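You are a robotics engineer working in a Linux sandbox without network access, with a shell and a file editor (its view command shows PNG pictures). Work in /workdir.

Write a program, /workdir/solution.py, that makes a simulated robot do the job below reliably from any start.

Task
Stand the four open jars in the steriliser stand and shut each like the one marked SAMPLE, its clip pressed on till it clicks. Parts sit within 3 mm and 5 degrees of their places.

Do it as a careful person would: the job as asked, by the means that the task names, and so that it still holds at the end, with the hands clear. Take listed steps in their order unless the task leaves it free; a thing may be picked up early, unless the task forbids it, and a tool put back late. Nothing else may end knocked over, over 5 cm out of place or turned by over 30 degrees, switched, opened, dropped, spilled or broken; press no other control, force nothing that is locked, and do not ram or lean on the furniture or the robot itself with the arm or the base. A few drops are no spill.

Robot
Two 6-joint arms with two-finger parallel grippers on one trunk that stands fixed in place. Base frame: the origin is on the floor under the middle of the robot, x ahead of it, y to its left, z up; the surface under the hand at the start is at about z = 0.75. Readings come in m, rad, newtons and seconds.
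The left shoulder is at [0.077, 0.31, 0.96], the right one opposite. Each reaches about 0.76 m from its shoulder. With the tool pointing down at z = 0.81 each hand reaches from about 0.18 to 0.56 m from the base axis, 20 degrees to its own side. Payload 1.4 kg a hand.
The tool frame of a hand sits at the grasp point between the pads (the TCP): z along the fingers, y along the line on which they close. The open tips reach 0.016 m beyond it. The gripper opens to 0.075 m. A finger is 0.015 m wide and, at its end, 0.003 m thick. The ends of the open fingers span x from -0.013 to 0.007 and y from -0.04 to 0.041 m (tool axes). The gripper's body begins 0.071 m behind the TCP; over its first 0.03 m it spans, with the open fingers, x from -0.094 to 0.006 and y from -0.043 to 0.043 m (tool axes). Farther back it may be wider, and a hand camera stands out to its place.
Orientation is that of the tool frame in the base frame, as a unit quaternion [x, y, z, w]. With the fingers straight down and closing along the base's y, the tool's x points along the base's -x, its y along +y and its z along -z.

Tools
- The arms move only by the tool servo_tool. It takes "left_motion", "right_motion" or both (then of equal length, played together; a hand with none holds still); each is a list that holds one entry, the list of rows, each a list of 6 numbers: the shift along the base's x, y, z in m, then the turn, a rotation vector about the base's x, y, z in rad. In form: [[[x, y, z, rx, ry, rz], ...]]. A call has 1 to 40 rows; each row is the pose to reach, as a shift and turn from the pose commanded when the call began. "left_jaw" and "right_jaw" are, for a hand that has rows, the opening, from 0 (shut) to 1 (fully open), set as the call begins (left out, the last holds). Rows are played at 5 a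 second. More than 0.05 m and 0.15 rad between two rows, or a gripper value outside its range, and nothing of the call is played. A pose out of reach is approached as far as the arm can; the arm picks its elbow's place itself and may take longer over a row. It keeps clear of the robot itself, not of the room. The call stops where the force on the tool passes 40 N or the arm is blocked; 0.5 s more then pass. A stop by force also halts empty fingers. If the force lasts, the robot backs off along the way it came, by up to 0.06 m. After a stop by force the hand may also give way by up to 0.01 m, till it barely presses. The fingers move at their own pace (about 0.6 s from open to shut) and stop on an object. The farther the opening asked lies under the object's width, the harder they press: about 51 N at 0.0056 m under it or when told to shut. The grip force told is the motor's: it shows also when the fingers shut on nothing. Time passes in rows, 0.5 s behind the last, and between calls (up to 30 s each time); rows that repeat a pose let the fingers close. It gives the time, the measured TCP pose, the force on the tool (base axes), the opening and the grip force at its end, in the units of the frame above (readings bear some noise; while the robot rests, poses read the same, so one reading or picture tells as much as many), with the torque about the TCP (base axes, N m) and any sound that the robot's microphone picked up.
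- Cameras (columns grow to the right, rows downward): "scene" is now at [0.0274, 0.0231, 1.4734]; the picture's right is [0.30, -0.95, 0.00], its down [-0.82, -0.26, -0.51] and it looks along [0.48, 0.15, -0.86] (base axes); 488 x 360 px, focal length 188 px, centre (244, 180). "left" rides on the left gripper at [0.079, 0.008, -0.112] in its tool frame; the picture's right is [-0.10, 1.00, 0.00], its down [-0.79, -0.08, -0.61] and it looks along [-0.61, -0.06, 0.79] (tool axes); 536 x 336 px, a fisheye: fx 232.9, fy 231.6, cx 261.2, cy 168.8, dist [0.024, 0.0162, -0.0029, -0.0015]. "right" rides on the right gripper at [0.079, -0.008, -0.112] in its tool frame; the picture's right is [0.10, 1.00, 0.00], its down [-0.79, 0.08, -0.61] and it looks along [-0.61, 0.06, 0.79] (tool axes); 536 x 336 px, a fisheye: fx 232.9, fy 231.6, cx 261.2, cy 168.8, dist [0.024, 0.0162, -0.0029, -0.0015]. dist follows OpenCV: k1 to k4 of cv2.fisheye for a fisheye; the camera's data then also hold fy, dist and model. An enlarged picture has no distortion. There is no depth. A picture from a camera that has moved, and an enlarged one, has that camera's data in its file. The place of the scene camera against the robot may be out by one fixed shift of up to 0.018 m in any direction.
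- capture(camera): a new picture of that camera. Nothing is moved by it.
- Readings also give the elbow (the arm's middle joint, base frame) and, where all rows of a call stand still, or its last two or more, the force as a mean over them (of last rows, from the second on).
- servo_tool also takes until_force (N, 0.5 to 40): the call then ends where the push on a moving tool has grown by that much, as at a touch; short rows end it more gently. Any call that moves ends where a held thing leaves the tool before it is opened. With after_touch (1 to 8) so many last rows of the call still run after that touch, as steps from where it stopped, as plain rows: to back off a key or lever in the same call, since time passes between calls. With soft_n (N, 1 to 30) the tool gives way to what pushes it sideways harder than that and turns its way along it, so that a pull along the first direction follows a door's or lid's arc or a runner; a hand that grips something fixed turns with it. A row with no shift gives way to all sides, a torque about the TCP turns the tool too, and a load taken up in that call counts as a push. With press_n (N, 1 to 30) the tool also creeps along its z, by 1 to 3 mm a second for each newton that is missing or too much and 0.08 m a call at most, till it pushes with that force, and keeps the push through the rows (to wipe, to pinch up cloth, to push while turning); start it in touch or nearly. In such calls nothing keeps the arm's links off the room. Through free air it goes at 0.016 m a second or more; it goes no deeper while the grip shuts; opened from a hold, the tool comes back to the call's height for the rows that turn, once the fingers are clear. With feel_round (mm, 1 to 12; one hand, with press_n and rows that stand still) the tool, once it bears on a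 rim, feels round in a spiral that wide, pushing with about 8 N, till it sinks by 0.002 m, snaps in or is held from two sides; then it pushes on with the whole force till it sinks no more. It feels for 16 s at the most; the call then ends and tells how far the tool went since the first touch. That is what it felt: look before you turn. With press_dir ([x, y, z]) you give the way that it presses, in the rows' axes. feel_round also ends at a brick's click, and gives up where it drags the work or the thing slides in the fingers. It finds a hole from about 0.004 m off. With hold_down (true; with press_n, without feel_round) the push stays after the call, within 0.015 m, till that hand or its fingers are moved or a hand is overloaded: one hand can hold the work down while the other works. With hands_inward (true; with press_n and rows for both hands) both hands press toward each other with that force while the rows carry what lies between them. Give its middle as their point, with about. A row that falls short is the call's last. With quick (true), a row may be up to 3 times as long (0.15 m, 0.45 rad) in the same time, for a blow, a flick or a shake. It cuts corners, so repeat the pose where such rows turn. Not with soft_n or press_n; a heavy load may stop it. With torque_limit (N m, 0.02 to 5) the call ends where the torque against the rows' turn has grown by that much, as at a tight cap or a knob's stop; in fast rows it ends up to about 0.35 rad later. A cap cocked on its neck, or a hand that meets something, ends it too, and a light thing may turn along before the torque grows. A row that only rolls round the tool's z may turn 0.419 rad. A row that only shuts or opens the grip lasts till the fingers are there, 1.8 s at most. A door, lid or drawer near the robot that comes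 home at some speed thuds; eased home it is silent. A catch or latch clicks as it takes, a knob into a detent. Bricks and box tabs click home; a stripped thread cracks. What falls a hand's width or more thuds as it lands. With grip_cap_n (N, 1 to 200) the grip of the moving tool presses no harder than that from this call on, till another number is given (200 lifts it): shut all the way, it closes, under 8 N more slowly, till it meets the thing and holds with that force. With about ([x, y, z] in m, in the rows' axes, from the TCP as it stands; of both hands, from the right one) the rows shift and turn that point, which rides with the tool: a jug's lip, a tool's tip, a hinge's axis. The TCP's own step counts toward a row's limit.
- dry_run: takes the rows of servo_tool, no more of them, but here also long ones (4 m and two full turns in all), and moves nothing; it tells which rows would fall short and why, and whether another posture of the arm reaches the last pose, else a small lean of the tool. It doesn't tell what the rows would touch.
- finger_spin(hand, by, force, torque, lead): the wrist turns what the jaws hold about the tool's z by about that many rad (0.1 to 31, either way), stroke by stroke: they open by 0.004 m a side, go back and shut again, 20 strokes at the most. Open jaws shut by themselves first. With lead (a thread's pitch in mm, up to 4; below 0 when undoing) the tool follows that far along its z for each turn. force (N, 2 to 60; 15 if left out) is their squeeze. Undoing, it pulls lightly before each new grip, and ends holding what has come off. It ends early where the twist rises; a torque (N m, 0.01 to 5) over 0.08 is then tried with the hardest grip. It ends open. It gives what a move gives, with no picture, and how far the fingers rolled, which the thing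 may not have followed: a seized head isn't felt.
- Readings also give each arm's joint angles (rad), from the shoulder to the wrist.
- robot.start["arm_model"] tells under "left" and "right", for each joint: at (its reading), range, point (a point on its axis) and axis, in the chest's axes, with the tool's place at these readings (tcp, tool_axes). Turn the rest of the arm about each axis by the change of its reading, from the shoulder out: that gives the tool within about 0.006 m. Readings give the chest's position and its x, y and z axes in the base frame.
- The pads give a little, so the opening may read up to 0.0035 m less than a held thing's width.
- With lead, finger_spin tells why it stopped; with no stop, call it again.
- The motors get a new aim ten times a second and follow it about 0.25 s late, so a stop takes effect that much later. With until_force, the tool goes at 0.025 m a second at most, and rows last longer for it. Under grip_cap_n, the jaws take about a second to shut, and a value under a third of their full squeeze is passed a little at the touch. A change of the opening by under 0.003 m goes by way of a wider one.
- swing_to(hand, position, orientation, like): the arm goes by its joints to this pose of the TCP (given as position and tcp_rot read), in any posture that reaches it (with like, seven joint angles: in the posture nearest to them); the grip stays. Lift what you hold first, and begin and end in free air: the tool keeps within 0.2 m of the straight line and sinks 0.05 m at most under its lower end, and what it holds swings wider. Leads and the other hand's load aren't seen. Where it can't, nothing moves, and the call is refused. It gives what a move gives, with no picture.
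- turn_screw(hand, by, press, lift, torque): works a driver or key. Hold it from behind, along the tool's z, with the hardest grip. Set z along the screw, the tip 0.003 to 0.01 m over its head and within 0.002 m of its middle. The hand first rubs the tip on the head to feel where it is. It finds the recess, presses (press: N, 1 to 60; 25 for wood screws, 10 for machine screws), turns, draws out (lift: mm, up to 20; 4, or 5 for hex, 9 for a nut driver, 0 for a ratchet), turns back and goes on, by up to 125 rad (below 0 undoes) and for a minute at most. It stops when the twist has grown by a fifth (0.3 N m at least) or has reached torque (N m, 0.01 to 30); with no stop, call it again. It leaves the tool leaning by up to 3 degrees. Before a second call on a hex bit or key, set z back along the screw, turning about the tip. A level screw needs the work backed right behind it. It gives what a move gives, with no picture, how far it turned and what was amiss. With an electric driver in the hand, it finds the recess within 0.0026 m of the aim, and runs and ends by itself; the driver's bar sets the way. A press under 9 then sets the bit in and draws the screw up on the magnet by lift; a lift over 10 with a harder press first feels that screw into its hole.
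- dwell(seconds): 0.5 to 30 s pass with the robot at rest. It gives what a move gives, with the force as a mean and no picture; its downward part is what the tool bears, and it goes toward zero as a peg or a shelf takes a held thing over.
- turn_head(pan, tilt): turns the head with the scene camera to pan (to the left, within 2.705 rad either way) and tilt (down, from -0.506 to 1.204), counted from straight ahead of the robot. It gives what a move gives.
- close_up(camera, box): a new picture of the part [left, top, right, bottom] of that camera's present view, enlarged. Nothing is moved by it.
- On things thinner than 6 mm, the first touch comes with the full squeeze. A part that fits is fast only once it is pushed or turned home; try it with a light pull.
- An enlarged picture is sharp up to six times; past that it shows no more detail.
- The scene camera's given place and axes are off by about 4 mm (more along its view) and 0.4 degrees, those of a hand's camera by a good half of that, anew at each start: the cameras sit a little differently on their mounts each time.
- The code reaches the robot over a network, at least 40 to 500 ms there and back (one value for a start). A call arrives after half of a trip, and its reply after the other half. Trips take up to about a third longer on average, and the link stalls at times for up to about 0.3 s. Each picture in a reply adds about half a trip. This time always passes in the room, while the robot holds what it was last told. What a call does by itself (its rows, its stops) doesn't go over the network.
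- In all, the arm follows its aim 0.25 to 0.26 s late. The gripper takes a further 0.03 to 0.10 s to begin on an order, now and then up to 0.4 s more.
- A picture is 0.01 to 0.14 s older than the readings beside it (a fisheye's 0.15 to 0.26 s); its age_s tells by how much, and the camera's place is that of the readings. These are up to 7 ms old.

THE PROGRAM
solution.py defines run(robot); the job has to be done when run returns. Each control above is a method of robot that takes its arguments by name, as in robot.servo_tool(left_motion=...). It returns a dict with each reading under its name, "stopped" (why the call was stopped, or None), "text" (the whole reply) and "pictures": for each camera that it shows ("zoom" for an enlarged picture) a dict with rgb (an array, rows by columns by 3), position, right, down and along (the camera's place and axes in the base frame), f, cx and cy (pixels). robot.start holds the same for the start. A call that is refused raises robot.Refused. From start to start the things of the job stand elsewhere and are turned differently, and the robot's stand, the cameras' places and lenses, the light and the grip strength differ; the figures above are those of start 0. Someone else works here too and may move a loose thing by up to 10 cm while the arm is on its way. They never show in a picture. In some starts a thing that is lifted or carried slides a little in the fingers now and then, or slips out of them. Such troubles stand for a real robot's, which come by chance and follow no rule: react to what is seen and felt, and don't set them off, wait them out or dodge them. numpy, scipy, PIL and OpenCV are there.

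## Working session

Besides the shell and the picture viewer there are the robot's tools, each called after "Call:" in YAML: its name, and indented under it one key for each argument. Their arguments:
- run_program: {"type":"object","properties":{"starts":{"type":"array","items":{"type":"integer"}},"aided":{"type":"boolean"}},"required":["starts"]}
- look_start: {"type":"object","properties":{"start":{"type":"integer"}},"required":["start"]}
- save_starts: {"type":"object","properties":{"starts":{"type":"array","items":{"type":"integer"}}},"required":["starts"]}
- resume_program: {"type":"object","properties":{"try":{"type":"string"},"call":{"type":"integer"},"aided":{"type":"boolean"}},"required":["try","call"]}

Start 0 reads:
time_s: 0.0
left_position: [0.2708, 0.4493, 1.0131]
left_tcp_rot: [-0.008, 1.0, 0.004, -0.008]
left_contact_force: [0.7, 0.3, 0.6]
left_torque: [-0.05, 0.01, 0.02]
left_gripper_width: 0.075
left_finger_force: 0.2
left_joint angles: [-0.524, 0.106, 0.0, 1.585, 1.461, 1.587, -0.508]
left_elbow: [0.1011, 0.3241, 1.2229]
right_position: [0.3433, -0.2005, 0.9775]
right_tcp_rot: [-0.007, 1.0, -0.007, 0.007]
right_contact_force: [-0.1, -0.2, -0.5]
right_torque: [0.01, 0.0, 0.0]
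right_gripper_width: 0.075
right_finger_force: 0.0
right_joint angles: [0.305, 0.26, 0.0, 1.538, 1.333, 1.588, 0.291]
right_elbow: [0.144, -0.2739, 1.2151]
chest position: [-0.0002, 0.0001, 0.96]
chest axes: [[1.0, 0.0, 0.0], [0.0, 1.0, 0.0], [0.0, 0.0, 1.0]]
head pan, tilt: [0.305, 1.04]
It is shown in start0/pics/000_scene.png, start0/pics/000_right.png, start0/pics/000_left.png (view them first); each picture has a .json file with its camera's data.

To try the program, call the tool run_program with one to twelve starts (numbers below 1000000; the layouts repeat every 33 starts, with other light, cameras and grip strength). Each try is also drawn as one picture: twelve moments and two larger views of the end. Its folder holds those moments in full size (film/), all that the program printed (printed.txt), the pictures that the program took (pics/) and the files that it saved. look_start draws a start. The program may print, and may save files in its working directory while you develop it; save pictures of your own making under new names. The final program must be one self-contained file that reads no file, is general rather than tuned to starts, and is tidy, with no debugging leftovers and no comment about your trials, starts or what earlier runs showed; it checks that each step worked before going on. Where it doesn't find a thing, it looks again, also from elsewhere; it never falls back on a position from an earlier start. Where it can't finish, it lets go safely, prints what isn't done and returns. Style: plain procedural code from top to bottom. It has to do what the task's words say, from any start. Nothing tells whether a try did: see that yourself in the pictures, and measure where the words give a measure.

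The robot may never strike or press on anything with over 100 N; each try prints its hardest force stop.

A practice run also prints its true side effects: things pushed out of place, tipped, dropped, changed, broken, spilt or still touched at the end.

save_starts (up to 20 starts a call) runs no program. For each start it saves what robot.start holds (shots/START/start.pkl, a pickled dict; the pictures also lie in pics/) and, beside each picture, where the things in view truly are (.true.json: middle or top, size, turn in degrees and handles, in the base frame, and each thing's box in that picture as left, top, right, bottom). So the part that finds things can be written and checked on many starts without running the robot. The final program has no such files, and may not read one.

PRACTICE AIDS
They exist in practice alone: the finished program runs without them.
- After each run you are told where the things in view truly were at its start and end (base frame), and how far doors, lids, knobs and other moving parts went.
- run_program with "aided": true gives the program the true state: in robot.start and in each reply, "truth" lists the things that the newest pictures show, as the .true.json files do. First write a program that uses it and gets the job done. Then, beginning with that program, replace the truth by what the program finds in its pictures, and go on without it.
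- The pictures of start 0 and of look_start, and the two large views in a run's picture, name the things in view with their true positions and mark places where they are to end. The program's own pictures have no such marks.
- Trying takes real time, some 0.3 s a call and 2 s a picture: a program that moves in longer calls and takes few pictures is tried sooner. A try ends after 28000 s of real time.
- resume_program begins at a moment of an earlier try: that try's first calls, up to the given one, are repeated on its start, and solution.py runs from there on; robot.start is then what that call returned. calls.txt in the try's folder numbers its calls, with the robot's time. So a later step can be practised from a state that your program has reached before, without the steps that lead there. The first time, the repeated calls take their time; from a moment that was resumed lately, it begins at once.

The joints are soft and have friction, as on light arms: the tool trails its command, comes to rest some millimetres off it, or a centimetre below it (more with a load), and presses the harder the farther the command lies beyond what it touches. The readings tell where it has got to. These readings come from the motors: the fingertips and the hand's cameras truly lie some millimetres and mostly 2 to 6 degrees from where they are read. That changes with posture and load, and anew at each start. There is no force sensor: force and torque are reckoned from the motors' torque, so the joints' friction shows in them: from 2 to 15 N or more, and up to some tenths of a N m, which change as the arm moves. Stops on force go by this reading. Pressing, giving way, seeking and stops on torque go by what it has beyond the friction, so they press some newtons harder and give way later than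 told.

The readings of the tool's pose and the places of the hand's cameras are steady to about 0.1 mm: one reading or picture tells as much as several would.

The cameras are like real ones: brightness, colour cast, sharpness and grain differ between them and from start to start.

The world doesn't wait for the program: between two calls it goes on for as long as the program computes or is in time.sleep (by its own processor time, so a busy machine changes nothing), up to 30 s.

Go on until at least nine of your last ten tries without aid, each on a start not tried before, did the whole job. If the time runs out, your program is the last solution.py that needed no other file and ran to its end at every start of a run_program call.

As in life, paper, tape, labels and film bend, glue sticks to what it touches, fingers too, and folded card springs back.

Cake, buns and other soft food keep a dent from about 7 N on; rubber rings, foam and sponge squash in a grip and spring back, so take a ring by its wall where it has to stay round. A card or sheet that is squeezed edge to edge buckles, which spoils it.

```bash
cd /workdir; ls -laR . | head -50; cat start0/pics/*.json; nproc; python3 -c "import cv2, scipy, numpy; print(cv2.__version__, scipy.__version__, numpy.__version__)"
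```

```text
.:
total 16
drwxr-xr-x  4 agent agent 4096 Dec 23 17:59 .
drwxr-xr-x 22 root  root  4096 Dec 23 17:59 ..
drwxr-xr-x  2 agent agent 4096 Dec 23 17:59 pics
drwxr-xr-x  3 agent agent 4096 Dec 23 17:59 start0

./pics:
total 8
drwxr-xr-x 2 agent agent 4096 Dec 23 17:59 .
drwxr-xr-x 4 agent agent 4096 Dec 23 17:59 ..

./start0:
total 12
drwxr-xr-x 3 agent agent 4096 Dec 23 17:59 .
drwxr-xr-x 4 agent agent 4096 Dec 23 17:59 ..
drwxr-xr-x 2 agent agent 4096 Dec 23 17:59 pics

./start0/pics:
total 820
drwxr-xr-x 2 agent agent   4096 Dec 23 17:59 .
drwxr-xr-x 3 agent agent   4096 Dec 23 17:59 ..
-rw-r--r-- 1 agent agent    272 Jan  1  1970 000_left.json
-rw-r--r-- 1 agent agent 250104 Jan  1  1970 000_left.png
-rw-r--r-- 1 agent agent    276 Jan  1  1970 000_right.json
-rw-r--r-- 1 agent agent 251476 Jan  1  1970 000_right.png
-rw-r--r-- 1 agent agent    197 Jan  1  1970 000_scene.json
-rw-r--r-- 1 agent agent 308829 Jan  1  1970 000_scene.png
{"position": [0.1933, 0.4557, 1.126], "right": [0.0809, 0.9967, 0.007], "down": [0.7991, -0.0691, 0.5972], "along": [0.5958, -0.0428, -0.802], "f": 232.9, "cx": 261.2, "cy": 168.8, "fy": 231.6, "dist": [0.024, 0.0162, -0.0029, -0.0015], "model": "fisheye", "age_s": 0.204}{"position": [0.2614, -0.2078, 1.0894], "right": [-0.1116, 0.9936, -0.0149], "down": [0.7781, 0.0967, 0.6206], "along": [0.6181, 0.0577, -0.7839], "f": 232.9, "cx": 261.2, "cy": 168.8, "fy": 231.6, "dist": [0.024, 0.0162, -0.0029, -0.0015], "model": "fisheye", "age_s": 0.187}{"position": [0.0274, 0.0231, 1.4734], "right": [0.3001, -0.9539, 0.0], "down": [-0.8225, -0.2587, -0.5066], "along": [0.4832, 0.152, -0.8622], "f": 188.0, "cx": 244.0, "cy": 180.0, "age_s": 0.044}2
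4.12.0 1.16.1 2.3.5
```

View /workdir/start0/pics/000_scene.png

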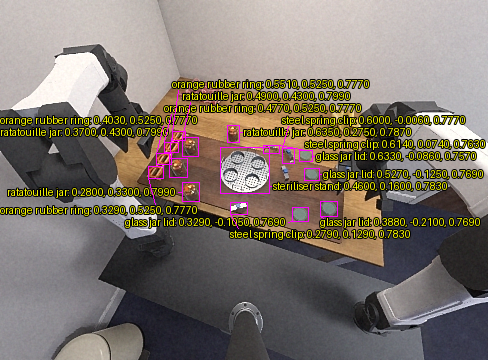

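View /workdir/start0/pics/000_right.png

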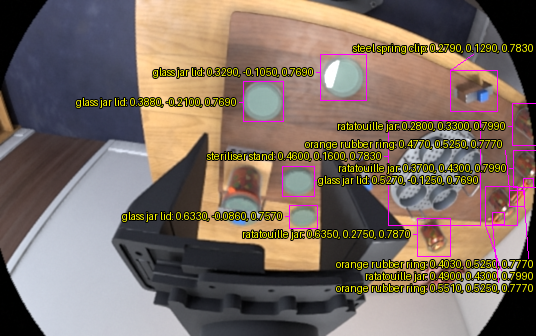

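View /workdir/start0/pics/000_left.png

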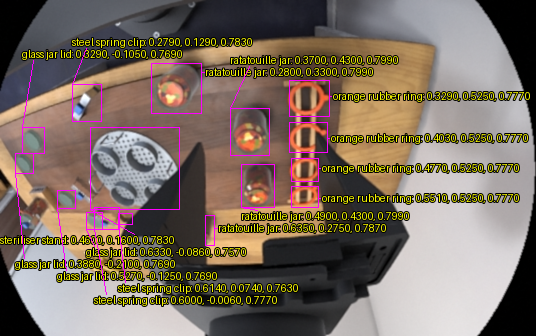

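Call:
save_starts:
  starts: [0,1,2,3,4,5,6,7,8,9,10,11,12,13,14,15,16,17,18,19]

```text
shots/0: start.pkl, pics/000_scene.true.json, pics/000_right.true.json, pics/000_left.true.json
shots/1: start.pkl, pics/000_scene.true.json, pics/000_right.true.json, pics/000_left.true.json
shots/2: start.pkl, pics/000_scene.true.json, pics/000_right.true.json, pics/000_left.true.json
shots/3: start.pkl, pics/000_scene.true.json, pics/000_right.true.json, pics/000_left.true.json
shots/4: start.pkl, pics/000_scene.true.json, pics/000_right.true.json, pics/000_left.true.json
shots/5: start.pkl, pics/000_scene.true.json, pics/000_right.true.json, pics/000_left.true.json
shots/6: start.pkl, pics/000_scene.true.json, pics/000_right.true.json, pics/000_left.true.json
shots/7: start.pkl, pics/000_scene.true.json, pics/000_right.true.json, pics/000_left.true.json
shots/8: start.pkl, pics/000_scene.true.json, pics/000_right.true.json, pics/000_left.true.json
shots/9: start.pkl, pics/000_scene.true.json, pics/000_right.true.json, pics/000_left.true.json
shots/10: start.pkl, pics/000_scene.true.json, pics/000_right.true.json, pics/000_left.true.json
shots/11: start.pkl, pics/000_scene.true.json, pics/000_right.true.json, pics/000_left.true.json
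shots/12: start.pkl, pics/000_scene.true.json, pics/000_right.true.json, pics/000_left.true.json
shots/13: start.pkl, pics/000_scene.true.json, pics/000_right.true.json, pics/000_left.true.json
shots/14: start.pkl, pics/000_scene.true.json, pics/000_right.true.json, pics/000_left.true.json
shots/15: start.pkl, pics/000_scene.true.json, pics/000_right.true.json, pics/000_left.true.json
shots/16: start.pkl, pics/000_scene.true.json, pics/000_right.true.json, pics/000_left.true.json
shots/17: start.pkl, pics/000_scene.true.json, pics/000_right.true.json, pics/000_left.true.json
shots/18: start.pkl, pics/000_scene.true.json, pics/000_right.true.json, pics/000_left.true.json
shots/19: start.pkl, pics/000_scene.true.json, pics/000_right.true.json, pics/000_left.true.json
```

Call:
look_start:
  start: 1

```text
time_s: 0.0
left_position: [0.2804, 0.4361, 1.0028]
left_tcp_rot: [-0.006, 1.0, 0.0, -0.006]
left_contact_force: [0.8, -0.2, 0.2]
left_torque: [0.0, 0.0, 0.02]
left_gripper_width: 0.075
left_finger_force: 0.0
left_joint angles: [-0.473, 0.11, 0.0, 1.621, 1.421, 1.576, -0.461]
left_elbow: [0.103, 0.3223, 1.2221]
right_position: [0.2932, -0.1579, 0.9771]
right_tcp_rot: [-0.004, 1.0, 0.012, 0.0]
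right_contact_force: [-0.2, -0.2, -0.1]
right_torque: [0.02, 0.02, 0.03]
right_gripper_width: 0.075
right_finger_force: 0.1
right_joint angles: [0.463, 0.14, 0.0, 1.688, 1.304, 1.548, 0.454]
right_elbow: [0.1109, -0.2751, 1.221]
chest position: [-0.0001, -0.0, 0.96]
chest axes: [[1.0, 0.0004, 0.0], [-0.0004, 1.0, 0.0], [0.0, 0.0, 1.0]]
head pan, tilt: [0.042, 1.016]
pictures: runs/002_start1/pics/000_scene.png, runs/002_start1/pics/000_right.png, runs/002_start1/pics/000_left.png
```

```bash
cd /workdir; ls -R shots/0 runs pics; cat shots/0/pics/000_scene.true.json; python3 -c "
import pickle
s=pickle.load(open('shots/0/start.pkl','rb'))
for k,v in s.items():
    if k=='pictures':
        for c,p in v.items(): print(c,{a:(b if a!='rgb' else b.shape) for a,b in p.items()})
    else: print(k,repr(v))
"
```

```text
pics:

runs:
002_start1

runs/002_start1:
pics

runs/002_start1/pics:
000_left.json
000_left.png
000_right.json
000_right.png
000_scene.json
000_scene.png

shots/0:
pics
start.pkl

shots/0/pics:
000_left.json
000_left.png
000_left.true.json
000_right.json
000_right.png
000_right.true.json
000_scene.json
000_scene.png
000_scene.true.json
{"time_s": 0.0, "things": [{"name": "steriliser stand", "centre": [0.46, 0.16, 0.783], "size": [0.216, 0.216, 0.043], "yaw": -90.0, "tilt": 0, "foot_top_z": [0.762, 0.805], "box": [220, 147, 269, 193]}, {"name": "ratatouille jar", "centre": [0.28, 0.33, 0.799], "size": [0.058, 0.058, 0.074], "yaw": 123.0, "tilt": 0, "foot_top_z": [0.762, 0.836], "box": [182, 182, 199, 201]}, {"name": "orange rubber ring", "centre": [0.329, 0.525, 0.777], "size": [0.058, 0.057, 0.003], "yaw": 90.0, "tilt": 0, "foot_top_z": [0.776, 0.779], "box": [148, 166, 163, 178]}, {"name": "glass jar lid", "centre": [0.633, -0.086, 0.757], "size": [0.058, 0.058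, 0.015], "yaw": 78.0, "tilt": 0, "foot_top_z": [0.75, 0.765], "box": [299, 150, 312, 161]}, {"name": "ratatouille jar", "centre": [0.37, 0.43, 0.799], "size": [0.058, 0.058, 0.074], "yaw": -25.0, "tilt": 0, "foot_top_z": [0.762, 0.836], "box": [169, 158, 187, 177]}, {"name": "orange rubber ring", "centre": [0.403, 0.525, 0.777], "size": [0.058, 0.057, 0.003], "yaw": 105.0, "tilt": 0, "foot_top_z": [0.776, 0.779], "box": [156, 153, 171, 164]}, {"name": "glass jar lid", "centre": [0.388, -0.21, 0.769], "size": [0.058, 0.058, 0.015], "yaw": -55.0, "tilt": 0, "foot_top_z": [0.762, 0.777], "box": [320, 201, 337, 216]}, {"name": "ratatouille jar", "centre": [0.635, 0.275, 0.787], "size": [0.058, 0.058, 0.074], "yaw": 169.0, "tilt": 0, "foot_top_z": [0.75, 0.824], "box": [227, 125, 239, 142]}, {"name": "orange rubber ring", "centre": [0.477, 0.525, 0.777], "size": [0.058, 0.057, 0.003], "yaw": 120.0, "tilt": 0, "foot_top_z": [0.776, 0.779], "box": [164, 142, 178, 152]}, {"name": "glass jar lid", "centre": [0.329, -0.105, 0.769], "size": [0.058, 0.058, 0.015], "yaw": 2.0, "tilt": 0, "foot_top_z": [0.762, 0.777], "box": [292, 207, 308, 221]}, {"name": "ratatouille jar", "centre": [0.49, 0.43, 0.799], "size": [0.058, 0.058, 0.074], "yaw": 105.0, "tilt": 0, "foot_top_z": [0.762, 0.836], "box": [182, 137, 198, 156]}, {"name": "orange rubber ring", "centre": [0.551, 0.525, 0.777], "size": [0.058, 0.057, 0.003], "yaw": 135.0, "tilt": 0, "foot_top_z": [0.776, 0.779], "box": [172, 131, 185, 140]}, {"name": "glass jar lid", "centre": [0.527, -0.125, 0.769], "size": [0.058, 0.058, 0.015], "yaw": 60.0, "tilt": 0, "foot_top_z": [0.762, 0.777], "box": [304, 168, 319, 180]}, {"name": "steel spring clip", "centre": [0.279, 0.129, 0.783], "size": [0.07, 0.016, 0.042], "yaw": -55.0, "tilt": 0,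 "foot_top_z": [0.762, 0.804], "box": [230, 202, 247, 214]}, {"name": "steel spring clip", "centre": [0.614, 0.074, 0.763], "size": [0.07, 0.016, 0.042], "yaw": -95.0, "tilt": 102, "foot_top_z": [0.747, 0.779], "box": [263, 145, 279, 153]}, {"name": "steel spring clip", "centre": [0.6, -0.006, 0.777], "size": [0.07, 0.016, 0.042], "yaw": 41.0, "tilt": 10, "foot_top_z": [0.75, 0.804], "box": [282, 148, 294, 163]}]}stopped None
text 'time_s: 0.0\nleft_position: [0.2708, 0.4493, 1.0131]\nleft_tcp_rot: [-0.008, 1.0, 0.004, -0.008]\nleft_contact_force: [0.7, 0.3, 0.6]\nleft_torque: [-0.05, 0.01, 0.02]\nleft_gripper_width: 0.075\nleft_finger_force: 0.2\nleft_joint angles: [-0.524, 0.106, 0.0, 1.585, 1.461, 1.587, -0.508]\nleft_elbow: [0.1011, 0.3241, 1.2229]\nright_position: [0.3433, -0.2005, 0.9775]\nright_tcp_rot: [-0.007, 1.0, -0.007, 0.007]\nright_contact_force: [-0.1, -0.2, -0.5]\nright_torque: [0.01, 0.0, 0.0]\nright_gripper_width: 0.075\nright_finger_force: 0.0\nright_joint angles: [0.305, 0.26, 0.0, 1.538, 1.333, 1.588, 0.291]\nright_elbow: [0.144, -0.2739, 1.2151]\nchest position: [-0.0002, 0.0001, 0.96]\nchest axes: [[1.0, 0.0, 0.0], [0.0, 1.0, 0.0], [0.0, 0.0, 1.0]]\nhead pan, tilt: [0.305, 1.04]'
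time_s 0.0
left_position [0.2708, 0.4493, 1.0131]
left_tcp_rot [-0.008, 1.0, 0.004, -0.008]
left_contact_force [0.7, 0.3, 0.6]
left_torque [-0.05, 0.01, 0.02]
left_gripper_width 0.075
left_finger_force 0.2
left_joint angles [-0.524, 0.106, 0.0, 1.585, 1.461, 1.587, -0.508]
left_elbow [0.1011, 0.3241, 1.2229]
right_position [0.3433, -0.2005, 0.9775]
right_tcp_rot [-0.007, 1.0, -0.007, 0.007]
right_contact_force [-0.1, -0.2, -0.5]
right_torque [0.01, 0.0, 0.0]
right_gripper_width 0.075
right_finger_force 0.0
right_joint angles [0.305, 0.26, 0.0, 1.538, 1.333, 1.588, 0.291]
right_elbow [0.144, -0.2739, 1.2151]
chest position [-0.0002, 0.0001, 0.96]
chest axes [[1.0, 0.0, 0.0], [0.0, 1.0, 0.0], [0.0, 0.0, 1.0]]
head pan, tilt [0.305, 1.04]
scene {'position': array([0.0274, 0.0231, 1.4734]), 'right': array([ 0.3001, -0.9539,  0.    ]), 'down': array([-0.8225, -0.2587, -0.5066]), 'along': array([ 0.4832,  0.152 , -0.8622]), 'f': 188.0, 'cx': 244.0, 'cy': 180.0, 'age_s': 0.044, 'rgb': (360, 488, 3)}
right {'position': array([ 0.2614, -0.2078,  1.0894]), 'right': array([-0.1116,  0.9936, -0.0149]), 'down': array([0.7781, 0.0967, 0.6206]), 'along': array([ 0.6181,  0.0577, -0.7839]), 'f': 232.9, 'cx': 261.2, 'cy': 168.8, 'fy': 231.6, 'dist': array([ 0.024 ,  0.0162, -0.0029, -0.0015]), 'model': 'fisheye', 'age_s': 0.187, 'rgb': (336, 536, 3)}
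left {'position': array([0.1933, 0.4557, 1.126 ]), 'right': array([0.0809, 0.9967, 0.007 ]), 'down': array([ 0.7991, -0.0691,  0.5972]), 'along': array([ 0.5958, -0.0428, -0.802 ]), 'f': 232.9, 'cx': 261.2, 'cy': 168.8, 'fy': 231.6, 'dist': array([ 0.024 ,  0.0162, -0.0029, -0.0015]), 'model': 'fisheye', 'age_s': 0.204, 'rgb': (336, 536, 3)}
arm_model {'left': {'at': [-0.52447, 0.10577, 0.0, 1.58528, 1.46067, 1.58581, -0.50841], 'range': [[-2.58309, 3.01942], [-1.53589, 2.05949], [0.0, 0.0], [0.03491, 3.05433], [-1.53589, 1.53589], [0.03491, 3.10669], [-2.05949, 2.05949]], 'point': [[0.06, 0.3, -0.0409], [0.0773, 0.31, 0.0], [0.0773, 0.31, 0.0], [0.1015, 0.324, 0.2625], [0.3182, 0.4493, 0.2927], [0.3518, 0.4688, 0.2183], [0.317, 0.4493, 0.1834]], 'axis': [[0.0, 0.0, -1.0], [-0.5007, 0.8656, 0.0], [0.0, 0.0, 0.0], [-0.5007, 0.8656, 0.0], [-0.5007, 0.8656, 0.0], [0.8656, 0.5007, -0.0102], [0.0163, -0.0079, 0.9998]], 'slides': [False, False, False, False, False, False, False], 'tcp': [0.2709, 0.4496, 0.0531], 'tool_axes': [[-0.9997, -0.0159, 0.0162], [-0.0158, 0.9998, 0.0082], [-0.0163, 0.0079, -0.9998]]}, 'right': {'at': [0.30561, 0.2604, 0.0, 1.53851, 1.33343, 1.58825, 0.29182], 'range': [[-2.58309, 3.01942], [-1.53589, 2.05949], [0.0, 0.0], [0.03491, 3.05433], [-1.53589, 1.53589], [0.03491, 3.10669], [-2.05949, 2.05949]], 'point': [[0.06, -0.3, -0.0409], [0.0791, -0.294, 0.0], [0.0791, -0.294, 0.0], [0.1439, -0.2735, 0.2551], [0.3844, -0.1976, 0.2582], [0.4227, -0.1856, 0.1846], [0.3856, -0.1979, 0.1489]], 'axis': [[0.0, 0.0, 1.0], [-0.3009, 0.9537, 0.0], [0.0, 0.0, 0.0], [-0.3009, 0.9537, 0.0], [-0.3009, 0.9537, 0.0], [-0.9536, -0.3009, -0.0093], [0.0142, -0.0139, -0.9998]], 'slides': [False, False, False, False, False, False, False], 'tcp': [0.3434, -0.2004, 0.0173], 'tool_axes':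 [[-0.9998, -0.0138, -0.014], [-0.0136, 0.9998, -0.0141], [0.0142, -0.0139, -0.9998]]}}
```

View /workdir/runs/002_start1/pics/000_scene.png

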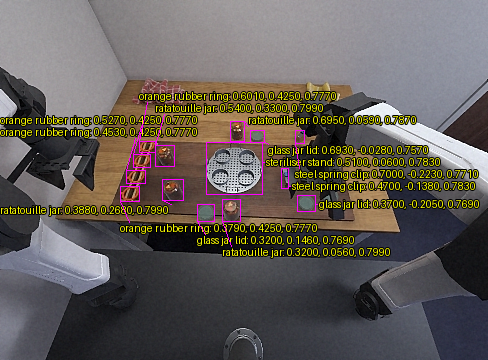

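Call:
save_starts:
  starts: [20,21,22,23,24,25,26,27,28,29,30,31,32]

```text
shots/20: start.pkl, pics/000_scene.true.json, pics/000_right.true.json, pics/000_left.true.json
shots/21: start.pkl, pics/000_scene.true.json, pics/000_right.true.json, pics/000_left.true.json
shots/22: start.pkl, pics/000_scene.true.json, pics/000_right.true.json, pics/000_left.true.json
shots/23: start.pkl, pics/000_scene.true.json, pics/000_right.true.json, pics/000_left.true.json
shots/24: start.pkl, pics/000_scene.true.json, pics/000_right.true.json, pics/000_left.true.json
shots/25: start.pkl, pics/000_scene.true.json, pics/000_right.true.json, pics/000_left.true.json
shots/26: start.pkl, pics/000_scene.true.json, pics/000_right.true.json, pics/000_left.true.json
shots/27: start.pkl, pics/000_scene.true.json, pics/000_right.true.json, pics/000_left.true.json
shots/28: start.pkl, pics/000_scene.true.json, pics/000_right.true.json, pics/000_left.true.json
shots/29: start.pkl, pics/000_scene.true.json, pics/000_right.true.json, pics/000_left.true.json
shots/30: start.pkl, pics/000_scene.true.json, pics/000_right.true.json, pics/000_left.true.json
shots/31: start.pkl, pics/000_scene.true.json, pics/000_right.true.json, pics/000_left.true.json
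shots/32: start.pkl, pics/000_scene.true.json, pics/000_right.true.json, pics/000_left.true.json
```

```bash
cd /workdir; cat > lst.py <<'E'
import json,sys,glob
def things(s):
    out=[]
    for c in ['scene','left','right']:
        for t in json.load(open(f'shots/{s}/pics/000_{c}.true.json'))['things']:
            if not any(o['name']==t['name'] and o['centre']==t['centre'] for o in out): out.append(t)
    return sorted(out,key=lambda t:t['name'])
if __name__=='__main__':
  for s in sys.argv[1:]:
    print('start',s)
    for t in things(s):
        print('  ',{k:v for k,v in t.items() if k not in('box',)})
E
python3 lst.py 0 1 2 3 4 5 | sed "s/'//g"
```

```text
start 0
   {name: glass jar lid, centre: [0.633, -0.086, 0.757], size: [0.058, 0.058, 0.015], yaw: 78.0, tilt: 0, foot_top_z: [0.75, 0.765]}
   {name: glass jar lid, centre: [0.388, -0.21, 0.769], size: [0.058, 0.058, 0.015], yaw: -55.0, tilt: 0, foot_top_z: [0.762, 0.777]}
   {name: glass jar lid, centre: [0.329, -0.105, 0.769], size: [0.058, 0.058, 0.015], yaw: 2.0, tilt: 0, foot_top_z: [0.762, 0.777]}
   {name: glass jar lid, centre: [0.527, -0.125, 0.769], size: [0.058, 0.058, 0.015], yaw: 60.0, tilt: 0, foot_top_z: [0.762, 0.777]}
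   {name: orange rubber ring, centre: [0.329, 0.525, 0.777], size: [0.058, 0.057, 0.003], yaw: 90.0, tilt: 0, foot_top_z: [0.776, 0.779]}
   {name: orange rubber ring, centre: [0.403, 0.525, 0.777], size: [0.058, 0.057, 0.003], yaw: 105.0, tilt: 0, foot_top_z: [0.776, 0.779]}
   {name: orange rubber ring, centre: [0.477, 0.525, 0.777], size: [0.058, 0.057, 0.003], yaw: 120.0, tilt: 0, foot_top_z: [0.776, 0.779]}
   {name: orange rubber ring, centre: [0.551, 0.525, 0.777], size: [0.058, 0.057, 0.003], yaw: 135.0, tilt: 0, foot_top_z: [0.776, 0.779]}
   {name: ratatouille jar, centre: [0.28, 0.33, 0.799], size: [0.058, 0.058, 0.074], yaw: 123.0, tilt: 0, foot_top_z: [0.762, 0.836]}
   {name: ratatouille jar, centre: [0.37, 0.43, 0.799], size: [0.058, 0.058, 0.074], yaw: -25.0, tilt: 0, foot_top_z: [0.762, 0.836]}
   {name: ratatouille jar, centre: [0.635, 0.275, 0.787], size: [0.058, 0.058, 0.074], yaw: 169.0, tilt: 0, foot_top_z: [0.75, 0.824]}
   {name: ratatouille jar, centre: [0.49, 0.43, 0.799], size: [0.058, 0.058, 0.074], yaw: 105.0, tilt: 0, foot_top_z: [0.762, 0.836]}
   {name: steel spring clip, centre: [0.279, 0.129, 0.783], size: [0.07, 0.016, 0.042], yaw: -55.0, tilt: 0, foot_top_z: [0.762, 0.804]}
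   {name: steel spring clip, centre: [0.614, 0.074, 0.763], size: [0.07, 0.016, 0.042], yaw: -95.0, tilt: 102, foot_top_z: [0.747, 0.779]}
   {name: steel spring clip, centre: [0.6, -0.006, 0.777], size: [0.07, 0.016, 0.042], yaw: 41.0, tilt: 10, foot_top_z: [0.75, 0.804]}
   {name: steriliser stand, centre: [0.46, 0.16, 0.783], size: [0.216, 0.216, 0.043], yaw: -90.0, tilt: 0, foot_top_z: [0.762, 0.805]}
start 1
   {name: glass jar lid, centre: [0.32, 0.146, 0.769], size: [0.058, 0.058, 0.015], yaw: 158.0, tilt: 0, foot_top_z: [0.762, 0.777]}
   {name: glass jar lid, centre: [0.37, -0.205, 0.769], size: [0.058, 0.058, 0.015], yaw: -90.0, tilt: 0, foot_top_z: [0.762, 0.777]}
   {name: glass jar lid, centre: [0.401, -0.294, 0.769], size: [0.058, 0.058, 0.015], yaw: -132.0, tilt: 0, foot_top_z: [0.762, 0.777]}
   {name: glass jar lid, centre: [0.693, -0.028, 0.757], size: [0.058, 0.058, 0.015], yaw: -135.0, tilt: 0, foot_top_z: [0.75, 0.765]}
   {name: orange rubber ring, centre: [0.379, 0.425, 0.777], size: [0.058, 0.057, 0.003], yaw: 90.0, tilt: 0, foot_top_z: [0.776, 0.779]}
   {name: orange rubber ring, centre: [0.453, 0.425, 0.777], size: [0.058, 0.057, 0.003], yaw: 105.0, tilt: 0, foot_top_z: [0.776, 0.779]}
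   {name: orange rubber ring, centre: [0.527, 0.425, 0.777], size: [0.058, 0.057, 0.003], yaw: 120.0, tilt: 0, foot_top_z: [0.776, 0.779]}
   {name: orange rubber ring, centre: [0.601, 0.425, 0.777], size: [0.058, 0.057, 0.003], yaw: 135.0, tilt: 0, foot_top_z: [0.776, 0.779]}
   {name: ratatouille jar, centre: [0.388, 0.268, 0.799], size: [0.058, 0.058, 0.074], yaw: -90.0, tilt: 0, foot_top_z: [0.762, 0.836]}
   {name: ratatouille jar, centre: [0.32, 0.056, 0.799], size: [0.058, 0.058, 0.074], yaw: 162.0, tilt: 0, foot_top_z: [0.762, 0.836]}
   {name: ratatouille jar, centre: [0.695, 0.059, 0.787], size: [0.058, 0.058, 0.074], yaw: -1.0, tilt: 0, foot_top_z: [0.75, 0.824]}
   {name: ratatouille jar, centre: [0.54, 0.33, 0.799], size: [0.058, 0.058, 0.074], yaw: 105.0, tilt: 0, foot_top_z: [0.762, 0.836]}
   {name: steel spring clip, centre: [0.7, -0.223, 0.771], size: [0.07, 0.016, 0.042], yaw: 143.0, tilt: 0, foot_top_z: [0.75, 0.792]}
   {name: steel spring clip, centre: [0.564, -0.197, 0.783], size: [0.07, 0.016, 0.042], yaw: -65.0, tilt: 0, foot_top_z: [0.762, 0.804]}
   {name: steel spring clip, centre: [0.47, -0.138, 0.783], size: [0.07, 0.016, 0.042], yaw: -170.0, tilt: 0, foot_top_z: [0.762, 0.804]}
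   {name: steriliser stand, centre: [0.51, 0.06, 0.783], size: [0.216, 0.216, 0.043], yaw: -90.0, tilt: 0, foot_top_z: [0.762, 0.805]}
start 2
   {name: glass jar lid, centre: [0.3, -0.196, 0.769], size: [0.058, 0.058, 0.015], yaw: 122.0, tilt: 0, foot_top_z: [0.762, 0.777]}
   {name: glass jar lid, centre: [0.32, -0.105, 0.769], size: [0.058, 0.058, 0.015], yaw: -90.0, tilt: 0, foot_top_z: [0.762, 0.777]}
   {name: glass jar lid, centre: [0.267, 0.015, 0.769], size: [0.058, 0.058, 0.015], yaw: -50.0, tilt: 0, foot_top_z: [0.762, 0.777]}
   {name: glass jar lid, centre: [0.53, -0.104, 0.769], size: [0.058, 0.058, 0.015], yaw: -90.0, tilt: 0, foot_top_z: [0.762, 0.777]}
   {name: orange rubber ring, centre: [0.329, 0.525, 0.777], size: [0.058, 0.057, 0.003], yaw: 90.0, tilt: 0, foot_top_z: [0.776, 0.779]}
   {name: orange rubber ring, centre: [0.403, 0.525, 0.777], size: [0.058, 0.057, 0.003], yaw: 105.0, tilt: 0, foot_top_z: [0.776, 0.779]}
   {name: orange rubber ring, centre: [0.477, 0.525, 0.777], size: [0.058, 0.057, 0.003], yaw: 120.0, tilt: 0, foot_top_z: [0.776, 0.779]}
   {name: orange rubber ring, centre: [0.551, 0.525, 0.777], size: [0.058, 0.057, 0.003], yaw: 135.0, tilt: 0, foot_top_z: [0.776, 0.779]}
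   {name: ratatouille jar, centre: [0.677, 0.34, 0.778], size: [0.058, 0.058, 0.074], yaw: 90.0, tilt: 88, foot_top_z: [0.736, 0.82]}
   {name: ratatouille jar, centre: [0.519, 0.35, 0.799], size: [0.058, 0.058, 0.074], yaw: -67.0, tilt: 0, foot_top_z: [0.762, 0.836]}
   {name: ratatouille jar, centre: [0.631, 0.244, 0.787], size: [0.058, 0.058, 0.074], yaw: -44.0, tilt: 0, foot_top_z: [0.75, 0.824]}
   {name: ratatouille jar, centre: [0.279, 0.24, 0.799], size: [0.058, 0.058, 0.074], yaw: -71.0, tilt: 0, foot_top_z: [0.762, 0.836]}
   {name: steel spring clip, centre: [0.628, -0.006, 0.771], size: [0.07, 0.016, 0.042], yaw: -41.0, tilt: 0, foot_top_z: [0.75, 0.792]}
   {name: steel spring clip, centre: [0.411, -0.207, 0.783], size: [0.07, 0.016, 0.042], yaw: -176.0, tilt: 0, foot_top_z: [0.762, 0.804]}
   {name: steel spring clip, centre: [0.298, 0.153, 0.783], size: [0.07, 0.016, 0.042], yaw: 7.0, tilt: 0, foot_top_z: [0.762, 0.804]}
   {name: steriliser stand, centre: [0.46, 0.16, 0.783], size: [0.216, 0.216, 0.043], yaw: -90.0, tilt: 0, foot_top_z: [0.762, 0.805]}
start 3
   {name: glass jar lid, centre: [0.342, -0.177, 0.769], size: [0.058, 0.058, 0.015], yaw: -173.0, tilt: 0, foot_top_z: [0.762, 0.777]}
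   {name: glass jar lid, centre: [0.249, -0.093, 0.769], size: [0.058, 0.058, 0.015], yaw: 110.0, tilt: 0, foot_top_z: [0.762, 0.777]}
   {name: glass jar lid, centre: [0.581, -0.105, 0.757], size: [0.058, 0.058, 0.015], yaw: 142.0, tilt: 0, foot_top_z: [0.75, 0.765]}
   {name: glass jar lid, centre: [0.578, -0.206, 0.757], size: [0.058, 0.058, 0.015], yaw: 180.0, tilt: 0, foot_top_z: [0.75, 0.765]}
   {name: orange rubber ring, centre: [0.274, 0.474, 0.777], size: [0.058, 0.057, 0.003], yaw: 90.0, tilt: 0, foot_top_z: [0.776, 0.779]}
   {name: orange rubber ring, centre: [0.348, 0.475, 0.777], size: [0.058, 0.057, 0.003], yaw: 105.0, tilt: 0, foot_top_z: [0.776, 0.779]}
   {name: orange rubber ring, centre: [0.422, 0.475, 0.777], size: [0.058, 0.057, 0.003], yaw: 120.0, tilt: 0, foot_top_z: [0.776, 0.779]}
   {name: orange rubber ring, centre: [0.496, 0.475, 0.777], size: [0.058, 0.057, 0.003], yaw: 135.0, tilt: 0, foot_top_z: [0.776, 0.779]}
   {name: ratatouille jar, centre: [0.337, 0.285, 0.799], size: [0.058, 0.058, 0.074], yaw: -94.0, tilt: 0, foot_top_z: [0.762, 0.836]}
   {name: ratatouille jar, centre: [0.241, 0.288, 0.799], size: [0.058, 0.058, 0.074], yaw: -6.0, tilt: 0, foot_top_z: [0.762, 0.836]}
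   {name: ratatouille jar, centre: [0.578, 0.218, 0.787], size: [0.058, 0.058, 0.074], yaw: -115.0, tilt: 0, foot_top_z: [0.75, 0.824]}
   {name: ratatouille jar, centre: [0.222, 0.121, 0.799], size: [0.058, 0.058, 0.074], yaw: 28.0, tilt: 0, foot_top_z: [0.762, 0.836]}
   {name: steel spring clip, centre: [0.497, -0.071, 0.783], size: [0.07, 0.016, 0.042], yaw: 119.0, tilt: 0, foot_top_z: [0.762, 0.804]}
   {name: steel spring clip, centre: [0.423, -0.138, 0.783], size: [0.07, 0.016, 0.042], yaw: 82.0, tilt: 0, foot_top_z: [0.762, 0.804]}
   {name: steel spring clip, centre: [0.591, -0.013, 0.771], size: [0.07, 0.016, 0.042], yaw: 121.0, tilt: 0, foot_top_z: [0.75, 0.792]}
   {name: steriliser stand, centre: [0.406, 0.11, 0.783], size: [0.216, 0.216, 0.043], yaw: -90.0, tilt: 0, foot_top_z: [0.762, 0.805]}
start 4
   {name: glass jar lid, centre: [0.259, -0.021, 0.769], size: [0.058, 0.058, 0.015], yaw: -158.0, tilt: 24, foot_top_z: [0.747, 0.791]}
   {name: glass jar lid, centre: [0.351, -0.212, 0.769], size: [0.058, 0.058, 0.015], yaw: -63.0, tilt: 0, foot_top_z: [0.762, 0.777]}
   {name: glass jar lid, centre: [0.372, -0.306, 0.769], size: [0.058, 0.058, 0.015], yaw: 50.0, tilt: 0, foot_top_z: [0.762, 0.777]}
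   {name: glass jar lid, centre: [0.641, -0.071, 0.757], size: [0.058, 0.058, 0.015], yaw: 47.0, tilt: 0, foot_top_z: [0.75, 0.765]}
   {name: orange rubber ring, centre: [0.328, 0.425, 0.777], size: [0.058, 0.057, 0.003], yaw: 90.0, tilt: 0, foot_top_z: [0.776, 0.779]}
   {name: orange rubber ring, centre: [0.402, 0.425, 0.777], size: [0.058, 0.057, 0.003], yaw: 105.0, tilt: 0, foot_top_z: [0.776, 0.779]}
   {name: orange rubber ring, centre: [0.476, 0.424, 0.777], size: [0.058, 0.057, 0.003], yaw: 120.0, tilt: 0, foot_top_z: [0.776, 0.779]}
   {name: orange rubber ring, centre: [0.55, 0.424, 0.777], size: [0.058, 0.057, 0.003], yaw: 135.0, tilt: 0, foot_top_z: [0.776, 0.779]}
   {name: ratatouille jar, centre: [0.351, 0.227, 0.799], size: [0.058, 0.058, 0.074], yaw: -57.0, tilt: 0, foot_top_z: [0.762, 0.836]}
   {name: ratatouille jar, centre: [0.282, 0.107, 0.799], size: [0.058, 0.058, 0.074], yaw: 61.0, tilt: 0, foot_top_z: [0.762, 0.836]}
   {name: ratatouille jar, centre: [0.635, 0.139, 0.787], size: [0.058, 0.058, 0.074], yaw: 179.0, tilt: 0, foot_top_z: [0.75, 0.824]}
   {name: ratatouille jar, centre: [0.455, 0.211, 0.799], size: [0.058, 0.058, 0.074], yaw: -95.0, tilt: 0, foot_top_z: [0.762, 0.836]}
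   {name: steel spring clip, centre: [0.398, -0.105, 0.783], size: [0.07, 0.016, 0.042], yaw: -10.0, tilt: 0, foot_top_z: [0.762, 0.804]}
   {name: steel spring clip, centre: [0.518, -0.203, 0.783], size: [0.07, 0.016, 0.042], yaw: 27.0, tilt: 0, foot_top_z: [0.762, 0.804]}
   {name: steel spring clip, centre: [0.644, -0.18, 0.771], size: [0.07, 0.016, 0.042], yaw: -94.0, tilt: 180, foot_top_z: [0.75, 0.792]}
   {name: steriliser stand, centre: [0.457, 0.059, 0.783], size: [0.216, 0.216, 0.043], yaw: -90.0, tilt: 0, foot_top_z: [0.762, 0.805]}
start 5
   {name: glass jar lid, centre: [0.355, -0.095, 0.769], size: [0.058, 0.058, 0.015], yaw: -169.0, tilt: 0, foot_top_z: [0.762, 0.777]}
   {name: glass jar lid, centre: [0.328, -0.193, 0.769], size: [0.058, 0.058, 0.015], yaw: 33.0, tilt: 0, foot_top_z: [0.762, 0.777]}
   {name: glass jar lid, centre: [0.363, -0.297, 0.769], size: [0.058, 0.058, 0.015], yaw: 0.0, tilt: 0, foot_top_z: [0.762, 0.777]}
   {name: glass jar lid, centre: [0.455, -0.205, 0.769], size: [0.058, 0.058, 0.015], yaw: -90.0, tilt: 0, foot_top_z: [0.762, 0.777]}
   {name: orange rubber ring, centre: [0.379, 0.425, 0.777], size: [0.058, 0.057, 0.003], yaw: 90.0, tilt: 0, foot_top_z: [0.776, 0.779]}
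   {name: orange rubber ring, centre: [0.453, 0.425, 0.777], size: [0.058, 0.057, 0.003], yaw: 105.0, tilt: 0, foot_top_z: [0.776, 0.779]}
   {name: orange rubber ring, centre: [0.527, 0.425, 0.777], size: [0.058, 0.057, 0.003], yaw: 120.0, tilt: 0, foot_top_z: [0.776, 0.779]}
   {name: orange rubber ring, centre: [0.601, 0.425, 0.777], size: [0.058, 0.057, 0.003], yaw: 135.0, tilt: 0, foot_top_z: [0.776, 0.779]}
   {name: ratatouille jar, centre: [0.443, 0.266, 0.799], size: [0.058, 0.058, 0.074], yaw: -95.0, tilt: 0, foot_top_z: [0.762, 0.836]}
   {name: ratatouille jar, centre: [0.331, 0.165, 0.799], size: [0.058, 0.058, 0.074], yaw: 71.0, tilt: 0, foot_top_z: [0.762, 0.836]}
   {name: ratatouille jar, centre: [0.597, 0.244, 0.799], size: [0.058, 0.058, 0.074], yaw: 132.0, tilt: 0, foot_top_z: [0.762, 0.836]}
   {name: ratatouille jar, centre: [0.676, 0.131, 0.787], size: [0.058, 0.058, 0.074], yaw: 43.0, tilt: 0, foot_top_z: [0.75, 0.824]}
   {name: steel spring clip, centre: [0.642, -0.148, 0.777], size: [0.07, 0.016, 0.042], yaw: 16.0, tilt: 10, foot_top_z: [0.75, 0.804]}
   {name: steel spring clip, centre: [0.693, -0.212, 0.771], size: [0.07, 0.016, 0.042], yaw: 81.0, tilt: 0, foot_top_z: [0.75, 0.792]}
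   {name: steel spring clip, centre: [0.469, -0.267, 0.783], size: [0.07, 0.016, 0.042], yaw: 175.0, tilt: 0, foot_top_z: [0.762, 0.804]}
   {name: steriliser stand, centre: [0.51, 0.06, 0.783], size: [0.216, 0.216, 0.043], yaw: -90.0, tilt: 0, foot_top_z: [0.762, 0.805]}
```

```bash
cd /workdir; cat > ov.py <<'E'
from lst import things
import collections, numpy as np
for s in range(33):
    T=things(s)
    c=collections.Counter(t['name'] for t in T)
    st=[t for t in T if 'stand' in t['name']][0]
    print(s,dict((k.split()[-1],v) for k,v in c.items()),st['centre'],st['yaw'],[(t['name'].split()[-1],t['centre'],t['tilt']) for t in T if t['tilt']>0])
E
python3 ov.py
cat > plan.py <<'E'
from lst import things
import numpy as np, cv2
ims=[]
for s in range(33):
    im=np.full((300,480,3),255,np.uint8)
    P=lambda x,y:(int((0.65-y)*440),int((0.80-x)*440))
    for t in things(s):
        x,y,z=t['centre']; n=t['name'].split()[-1]
        col={'jar':(0,0,200),'lid':(0,160,0),'ring':(0,140,255),'clip':(200,0,0),'stand':(90,90,90)}[n]
        if n=='clip':
            a=np.radians(t['yaw']);d=np.array([np.cos(a),np.sin(a)])*.035
            cv2.line(im,P(x-d[0],y-d[1]),P(x+d[0],y+d[1]),col,5)
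        else: cv2.circle(im,P(x,y),int(t['size'][0]*220),col,2)
        if t['tilt']: cv2.putText(im,str(t['tilt']),P(x,y),0,.5,(0,0,0),1)
    cv2.putText(im,str(s),(5,20),0,.7,(0,0,0),2)
    cv2.rectangle(im,(0,0),(479,299),(0,0,0))
    ims.append(im)
ims+= [ims[0]*0]*3
cv2.imwrite('pics/plan1.png',np.vstack([np.hstack(ims[i*4:i*4+4]) for i in range(0,5)]))
cv2.imwrite('pics/plan2.png',np.vstack([np.hstack(ims[i*4:i*4+4]) for i in range(5,9)]))
E
python3 plan.py
```

```text
0 {'lid': 4, 'ring': 4, 'jar': 4, 'clip': 3, 'stand': 1} [0.46, 0.16, 0.783] -90.0 [('clip', [0.614, 0.074, 0.763], 102), ('clip', [0.6, -0.006, 0.777], 10)]
1 {'lid': 4, 'ring': 4, 'jar': 4, 'clip': 3, 'stand': 1} [0.51, 0.06, 0.783] -90.0 []
2 {'lid': 4, 'ring': 4, 'jar': 4, 'clip': 3, 'stand': 1} [0.46, 0.16, 0.783] -90.0 [('jar', [0.677, 0.34, 0.778], 88)]
3 {'lid': 4, 'ring': 4, 'jar': 4, 'clip': 3, 'stand': 1} [0.406, 0.11, 0.783] -90.0 []
4 {'lid': 4, 'ring': 4, 'jar': 4, 'clip': 3, 'stand': 1} [0.457, 0.059, 0.783] -90.0 [('lid', [0.259, -0.021, 0.769], 24), ('clip', [0.644, -0.18, 0.771], 180)]
5 {'lid': 4, 'ring': 4, 'jar': 4, 'clip': 3, 'stand': 1} [0.51, 0.06, 0.783] -90.0 [('clip', [0.642, -0.148, 0.777], 10)]
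6 {'lid': 4, 'ring': 4, 'jar': 4, 'clip': 3, 'stand': 1} [0.41, 0.01, 0.783] -90.0 [('jar', [0.621, 0.203, 0.778], 88), ('clip', [0.55, -0.265, 0.777], 10), ('clip', [0.569, -0.321, 0.777], 10)]
7 {'lid': 4, 'ring': 4, 'jar': 4, 'clip': 3, 'stand': 1} [0.51, 0.16, 0.783] -90.0 []
8 {'lid': 4, 'ring': 4, 'jar': 4, 'clip': 3, 'stand': 1} [0.46, 0.16, 0.783] -90.0 [('lid', [0.61, -0.076, 0.765], 17), ('clip', [0.278, 0.187, 0.777], 10)]
9 {'lid': 4, 'ring': 4, 'jar': 4, 'clip': 3, 'stand': 1} [0.51, 0.11, 0.783] -90.0 [('clip', [0.67, 0.148, 0.777], 10)]
10 {'lid': 4, 'ring': 4, 'jar': 4, 'clip': 3, 'stand': 1} [0.457, 0.05, 0.783] -6.0 [('jar', [0.717, 0.254, 0.778], 88), ('clip', [0.628, -0.011, 0.777], 10)]
11 {'lid': 4, 'ring': 4, 'jar': 4, 'clip': 3, 'stand': 1} [0.51, 0.174, 0.783] -90.0 [('jar', [0.721, 0.14, 0.778], 88)]
12 {'lid': 4, 'ring': 4, 'jar': 4, 'clip': 3, 'stand': 1} [0.56, 0.16, 0.783] -90.0 [('clip', [0.391, -0.184, 0.777], 10), ('clip', [0.714, 0.146, 0.777], 10)]
13 {'lid': 4, 'ring': 4, 'jar': 4, 'clip': 3, 'stand': 1} [0.57, 0.011, 0.783] -2.0 [('jar', [0.669, 0.193, 0.791], 11)]
14 {'lid': 4, 'ring': 4, 'jar': 4, 'clip': 3, 'stand': 1} [0.502, 0.144, 0.783] -90.0 []
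15 {'lid': 4, 'ring': 4, 'jar': 4, 'clip': 3, 'stand': 1} [0.473, 0.201, 0.783] -173.0 []
16 {'lid': 4, 'ring': 4, 'jar': 4, 'clip': 3, 'stand': 1} [0.436, 0.003, 0.783] -91.0 [('lid', [0.569, -0.169, 0.764], 13)]
17 {'lid': 4, 'ring': 4, 'jar': 4, 'clip': 3, 'stand': 1} [0.408, 0.046, 0.783] -90.0 [('clip', [0.567, -0.023, 0.777], 10)]
18 {'lid': 4, 'ring': 4, 'jar': 4, 'clip': 3, 'stand': 1} [0.41, 0.11, 0.783] -90.0 []
19 {'lid': 4, 'ring': 4, 'jar': 4, 'clip': 3, 'stand': 1} [0.457, 0.126, 0.783] -90.0 [('lid', [0.616, -0.131, 0.764], 13)]
20 {'lid': 4, 'ring': 4, 'jar': 4, 'clip': 3, 'stand': 1} [0.505, 0.045, 0.783] -91.0 []
21 {'lid': 4, 'ring': 4, 'jar': 4, 'clip': 3, 'stand': 1} [0.337, 0.052, 0.783] 90.0 []
22 {'lid': 4, 'ring': 4, 'jar': 4, 'clip': 3, 'stand': 1} [0.41, 0.06, 0.783] -90.0 [('lid', [0.556, -0.196, 0.766], 19), ('clip', [0.565, -0.027, 0.777], 10)]
23 {'lid': 4, 'ring': 4, 'jar': 4, 'clip': 3, 'stand': 1} [0.409, 0.051, 0.783] -91.0 [('jar', [0.629, 0.229, 0.778], 88), ('clip', [0.566, -0.25, 0.763], 102), ('clip', [0.526, -0.162, 0.777], 10)]
24 {'lid': 4, 'ring': 4, 'jar': 4, 'clip': 3, 'stand': 1} [0.452, 0.051, 0.783] -90.0 []
25 {'lid': 4, 'ring': 4, 'jar': 4, 'clip': 3, 'stand': 1} [0.46, 0.21, 0.783] -90.0 []
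26 {'lid': 4, 'ring': 4, 'jar': 4, 'clip': 3, 'stand': 1} [0.516, 0.141, 0.783] -91.0 []
27 {'lid': 4, 'ring': 4, 'jar': 4, 'clip': 3, 'stand': 1} [0.46, 0.11, 0.783] -90.0 [('clip', [0.28, 0.001, 0.777], 10), ('clip', [0.613, 0.11, 0.777], 10)]
28 {'lid': 4, 'ring': 4, 'jar': 4, 'clip': 3, 'stand': 1} [0.41, 0.11, 0.783] -90.0 [('jar', [0.614, 0.304, 0.778], 88), ('clip', [0.567, -0.101, 0.777], 10)]
29 {'lid': 4, 'ring': 4, 'jar': 4, 'clip': 3, 'stand': 1} [0.464, 0.068, 0.783] -91.0 [('lid', [0.625, -0.051, 0.764], 12), ('clip', [0.617, 0.124, 0.777], 10)]
30 {'lid': 4, 'ring': 4, 'jar': 4, 'clip': 3, 'stand': 1} [0.404, 0.219, 0.783] -91.0 []
31 {'lid': 4, 'ring': 4, 'jar': 4, 'clip': 3, 'stand': 1} [0.46, 0.06, 0.783] -90.0 [('jar', [0.666, 0.246, 0.778], 88)]
32 {'lid': 4, 'ring': 4, 'jar': 4, 'clip': 3, 'stand': 1} [0.41, 0.16, 0.783] -90.0 [('lid', [0.212, -0.159, 0.769], 25), ('clip', [0.563, 0.211, 0.777], 10), ('clip', [0.563, -0.09, 0.777], 10)]
```

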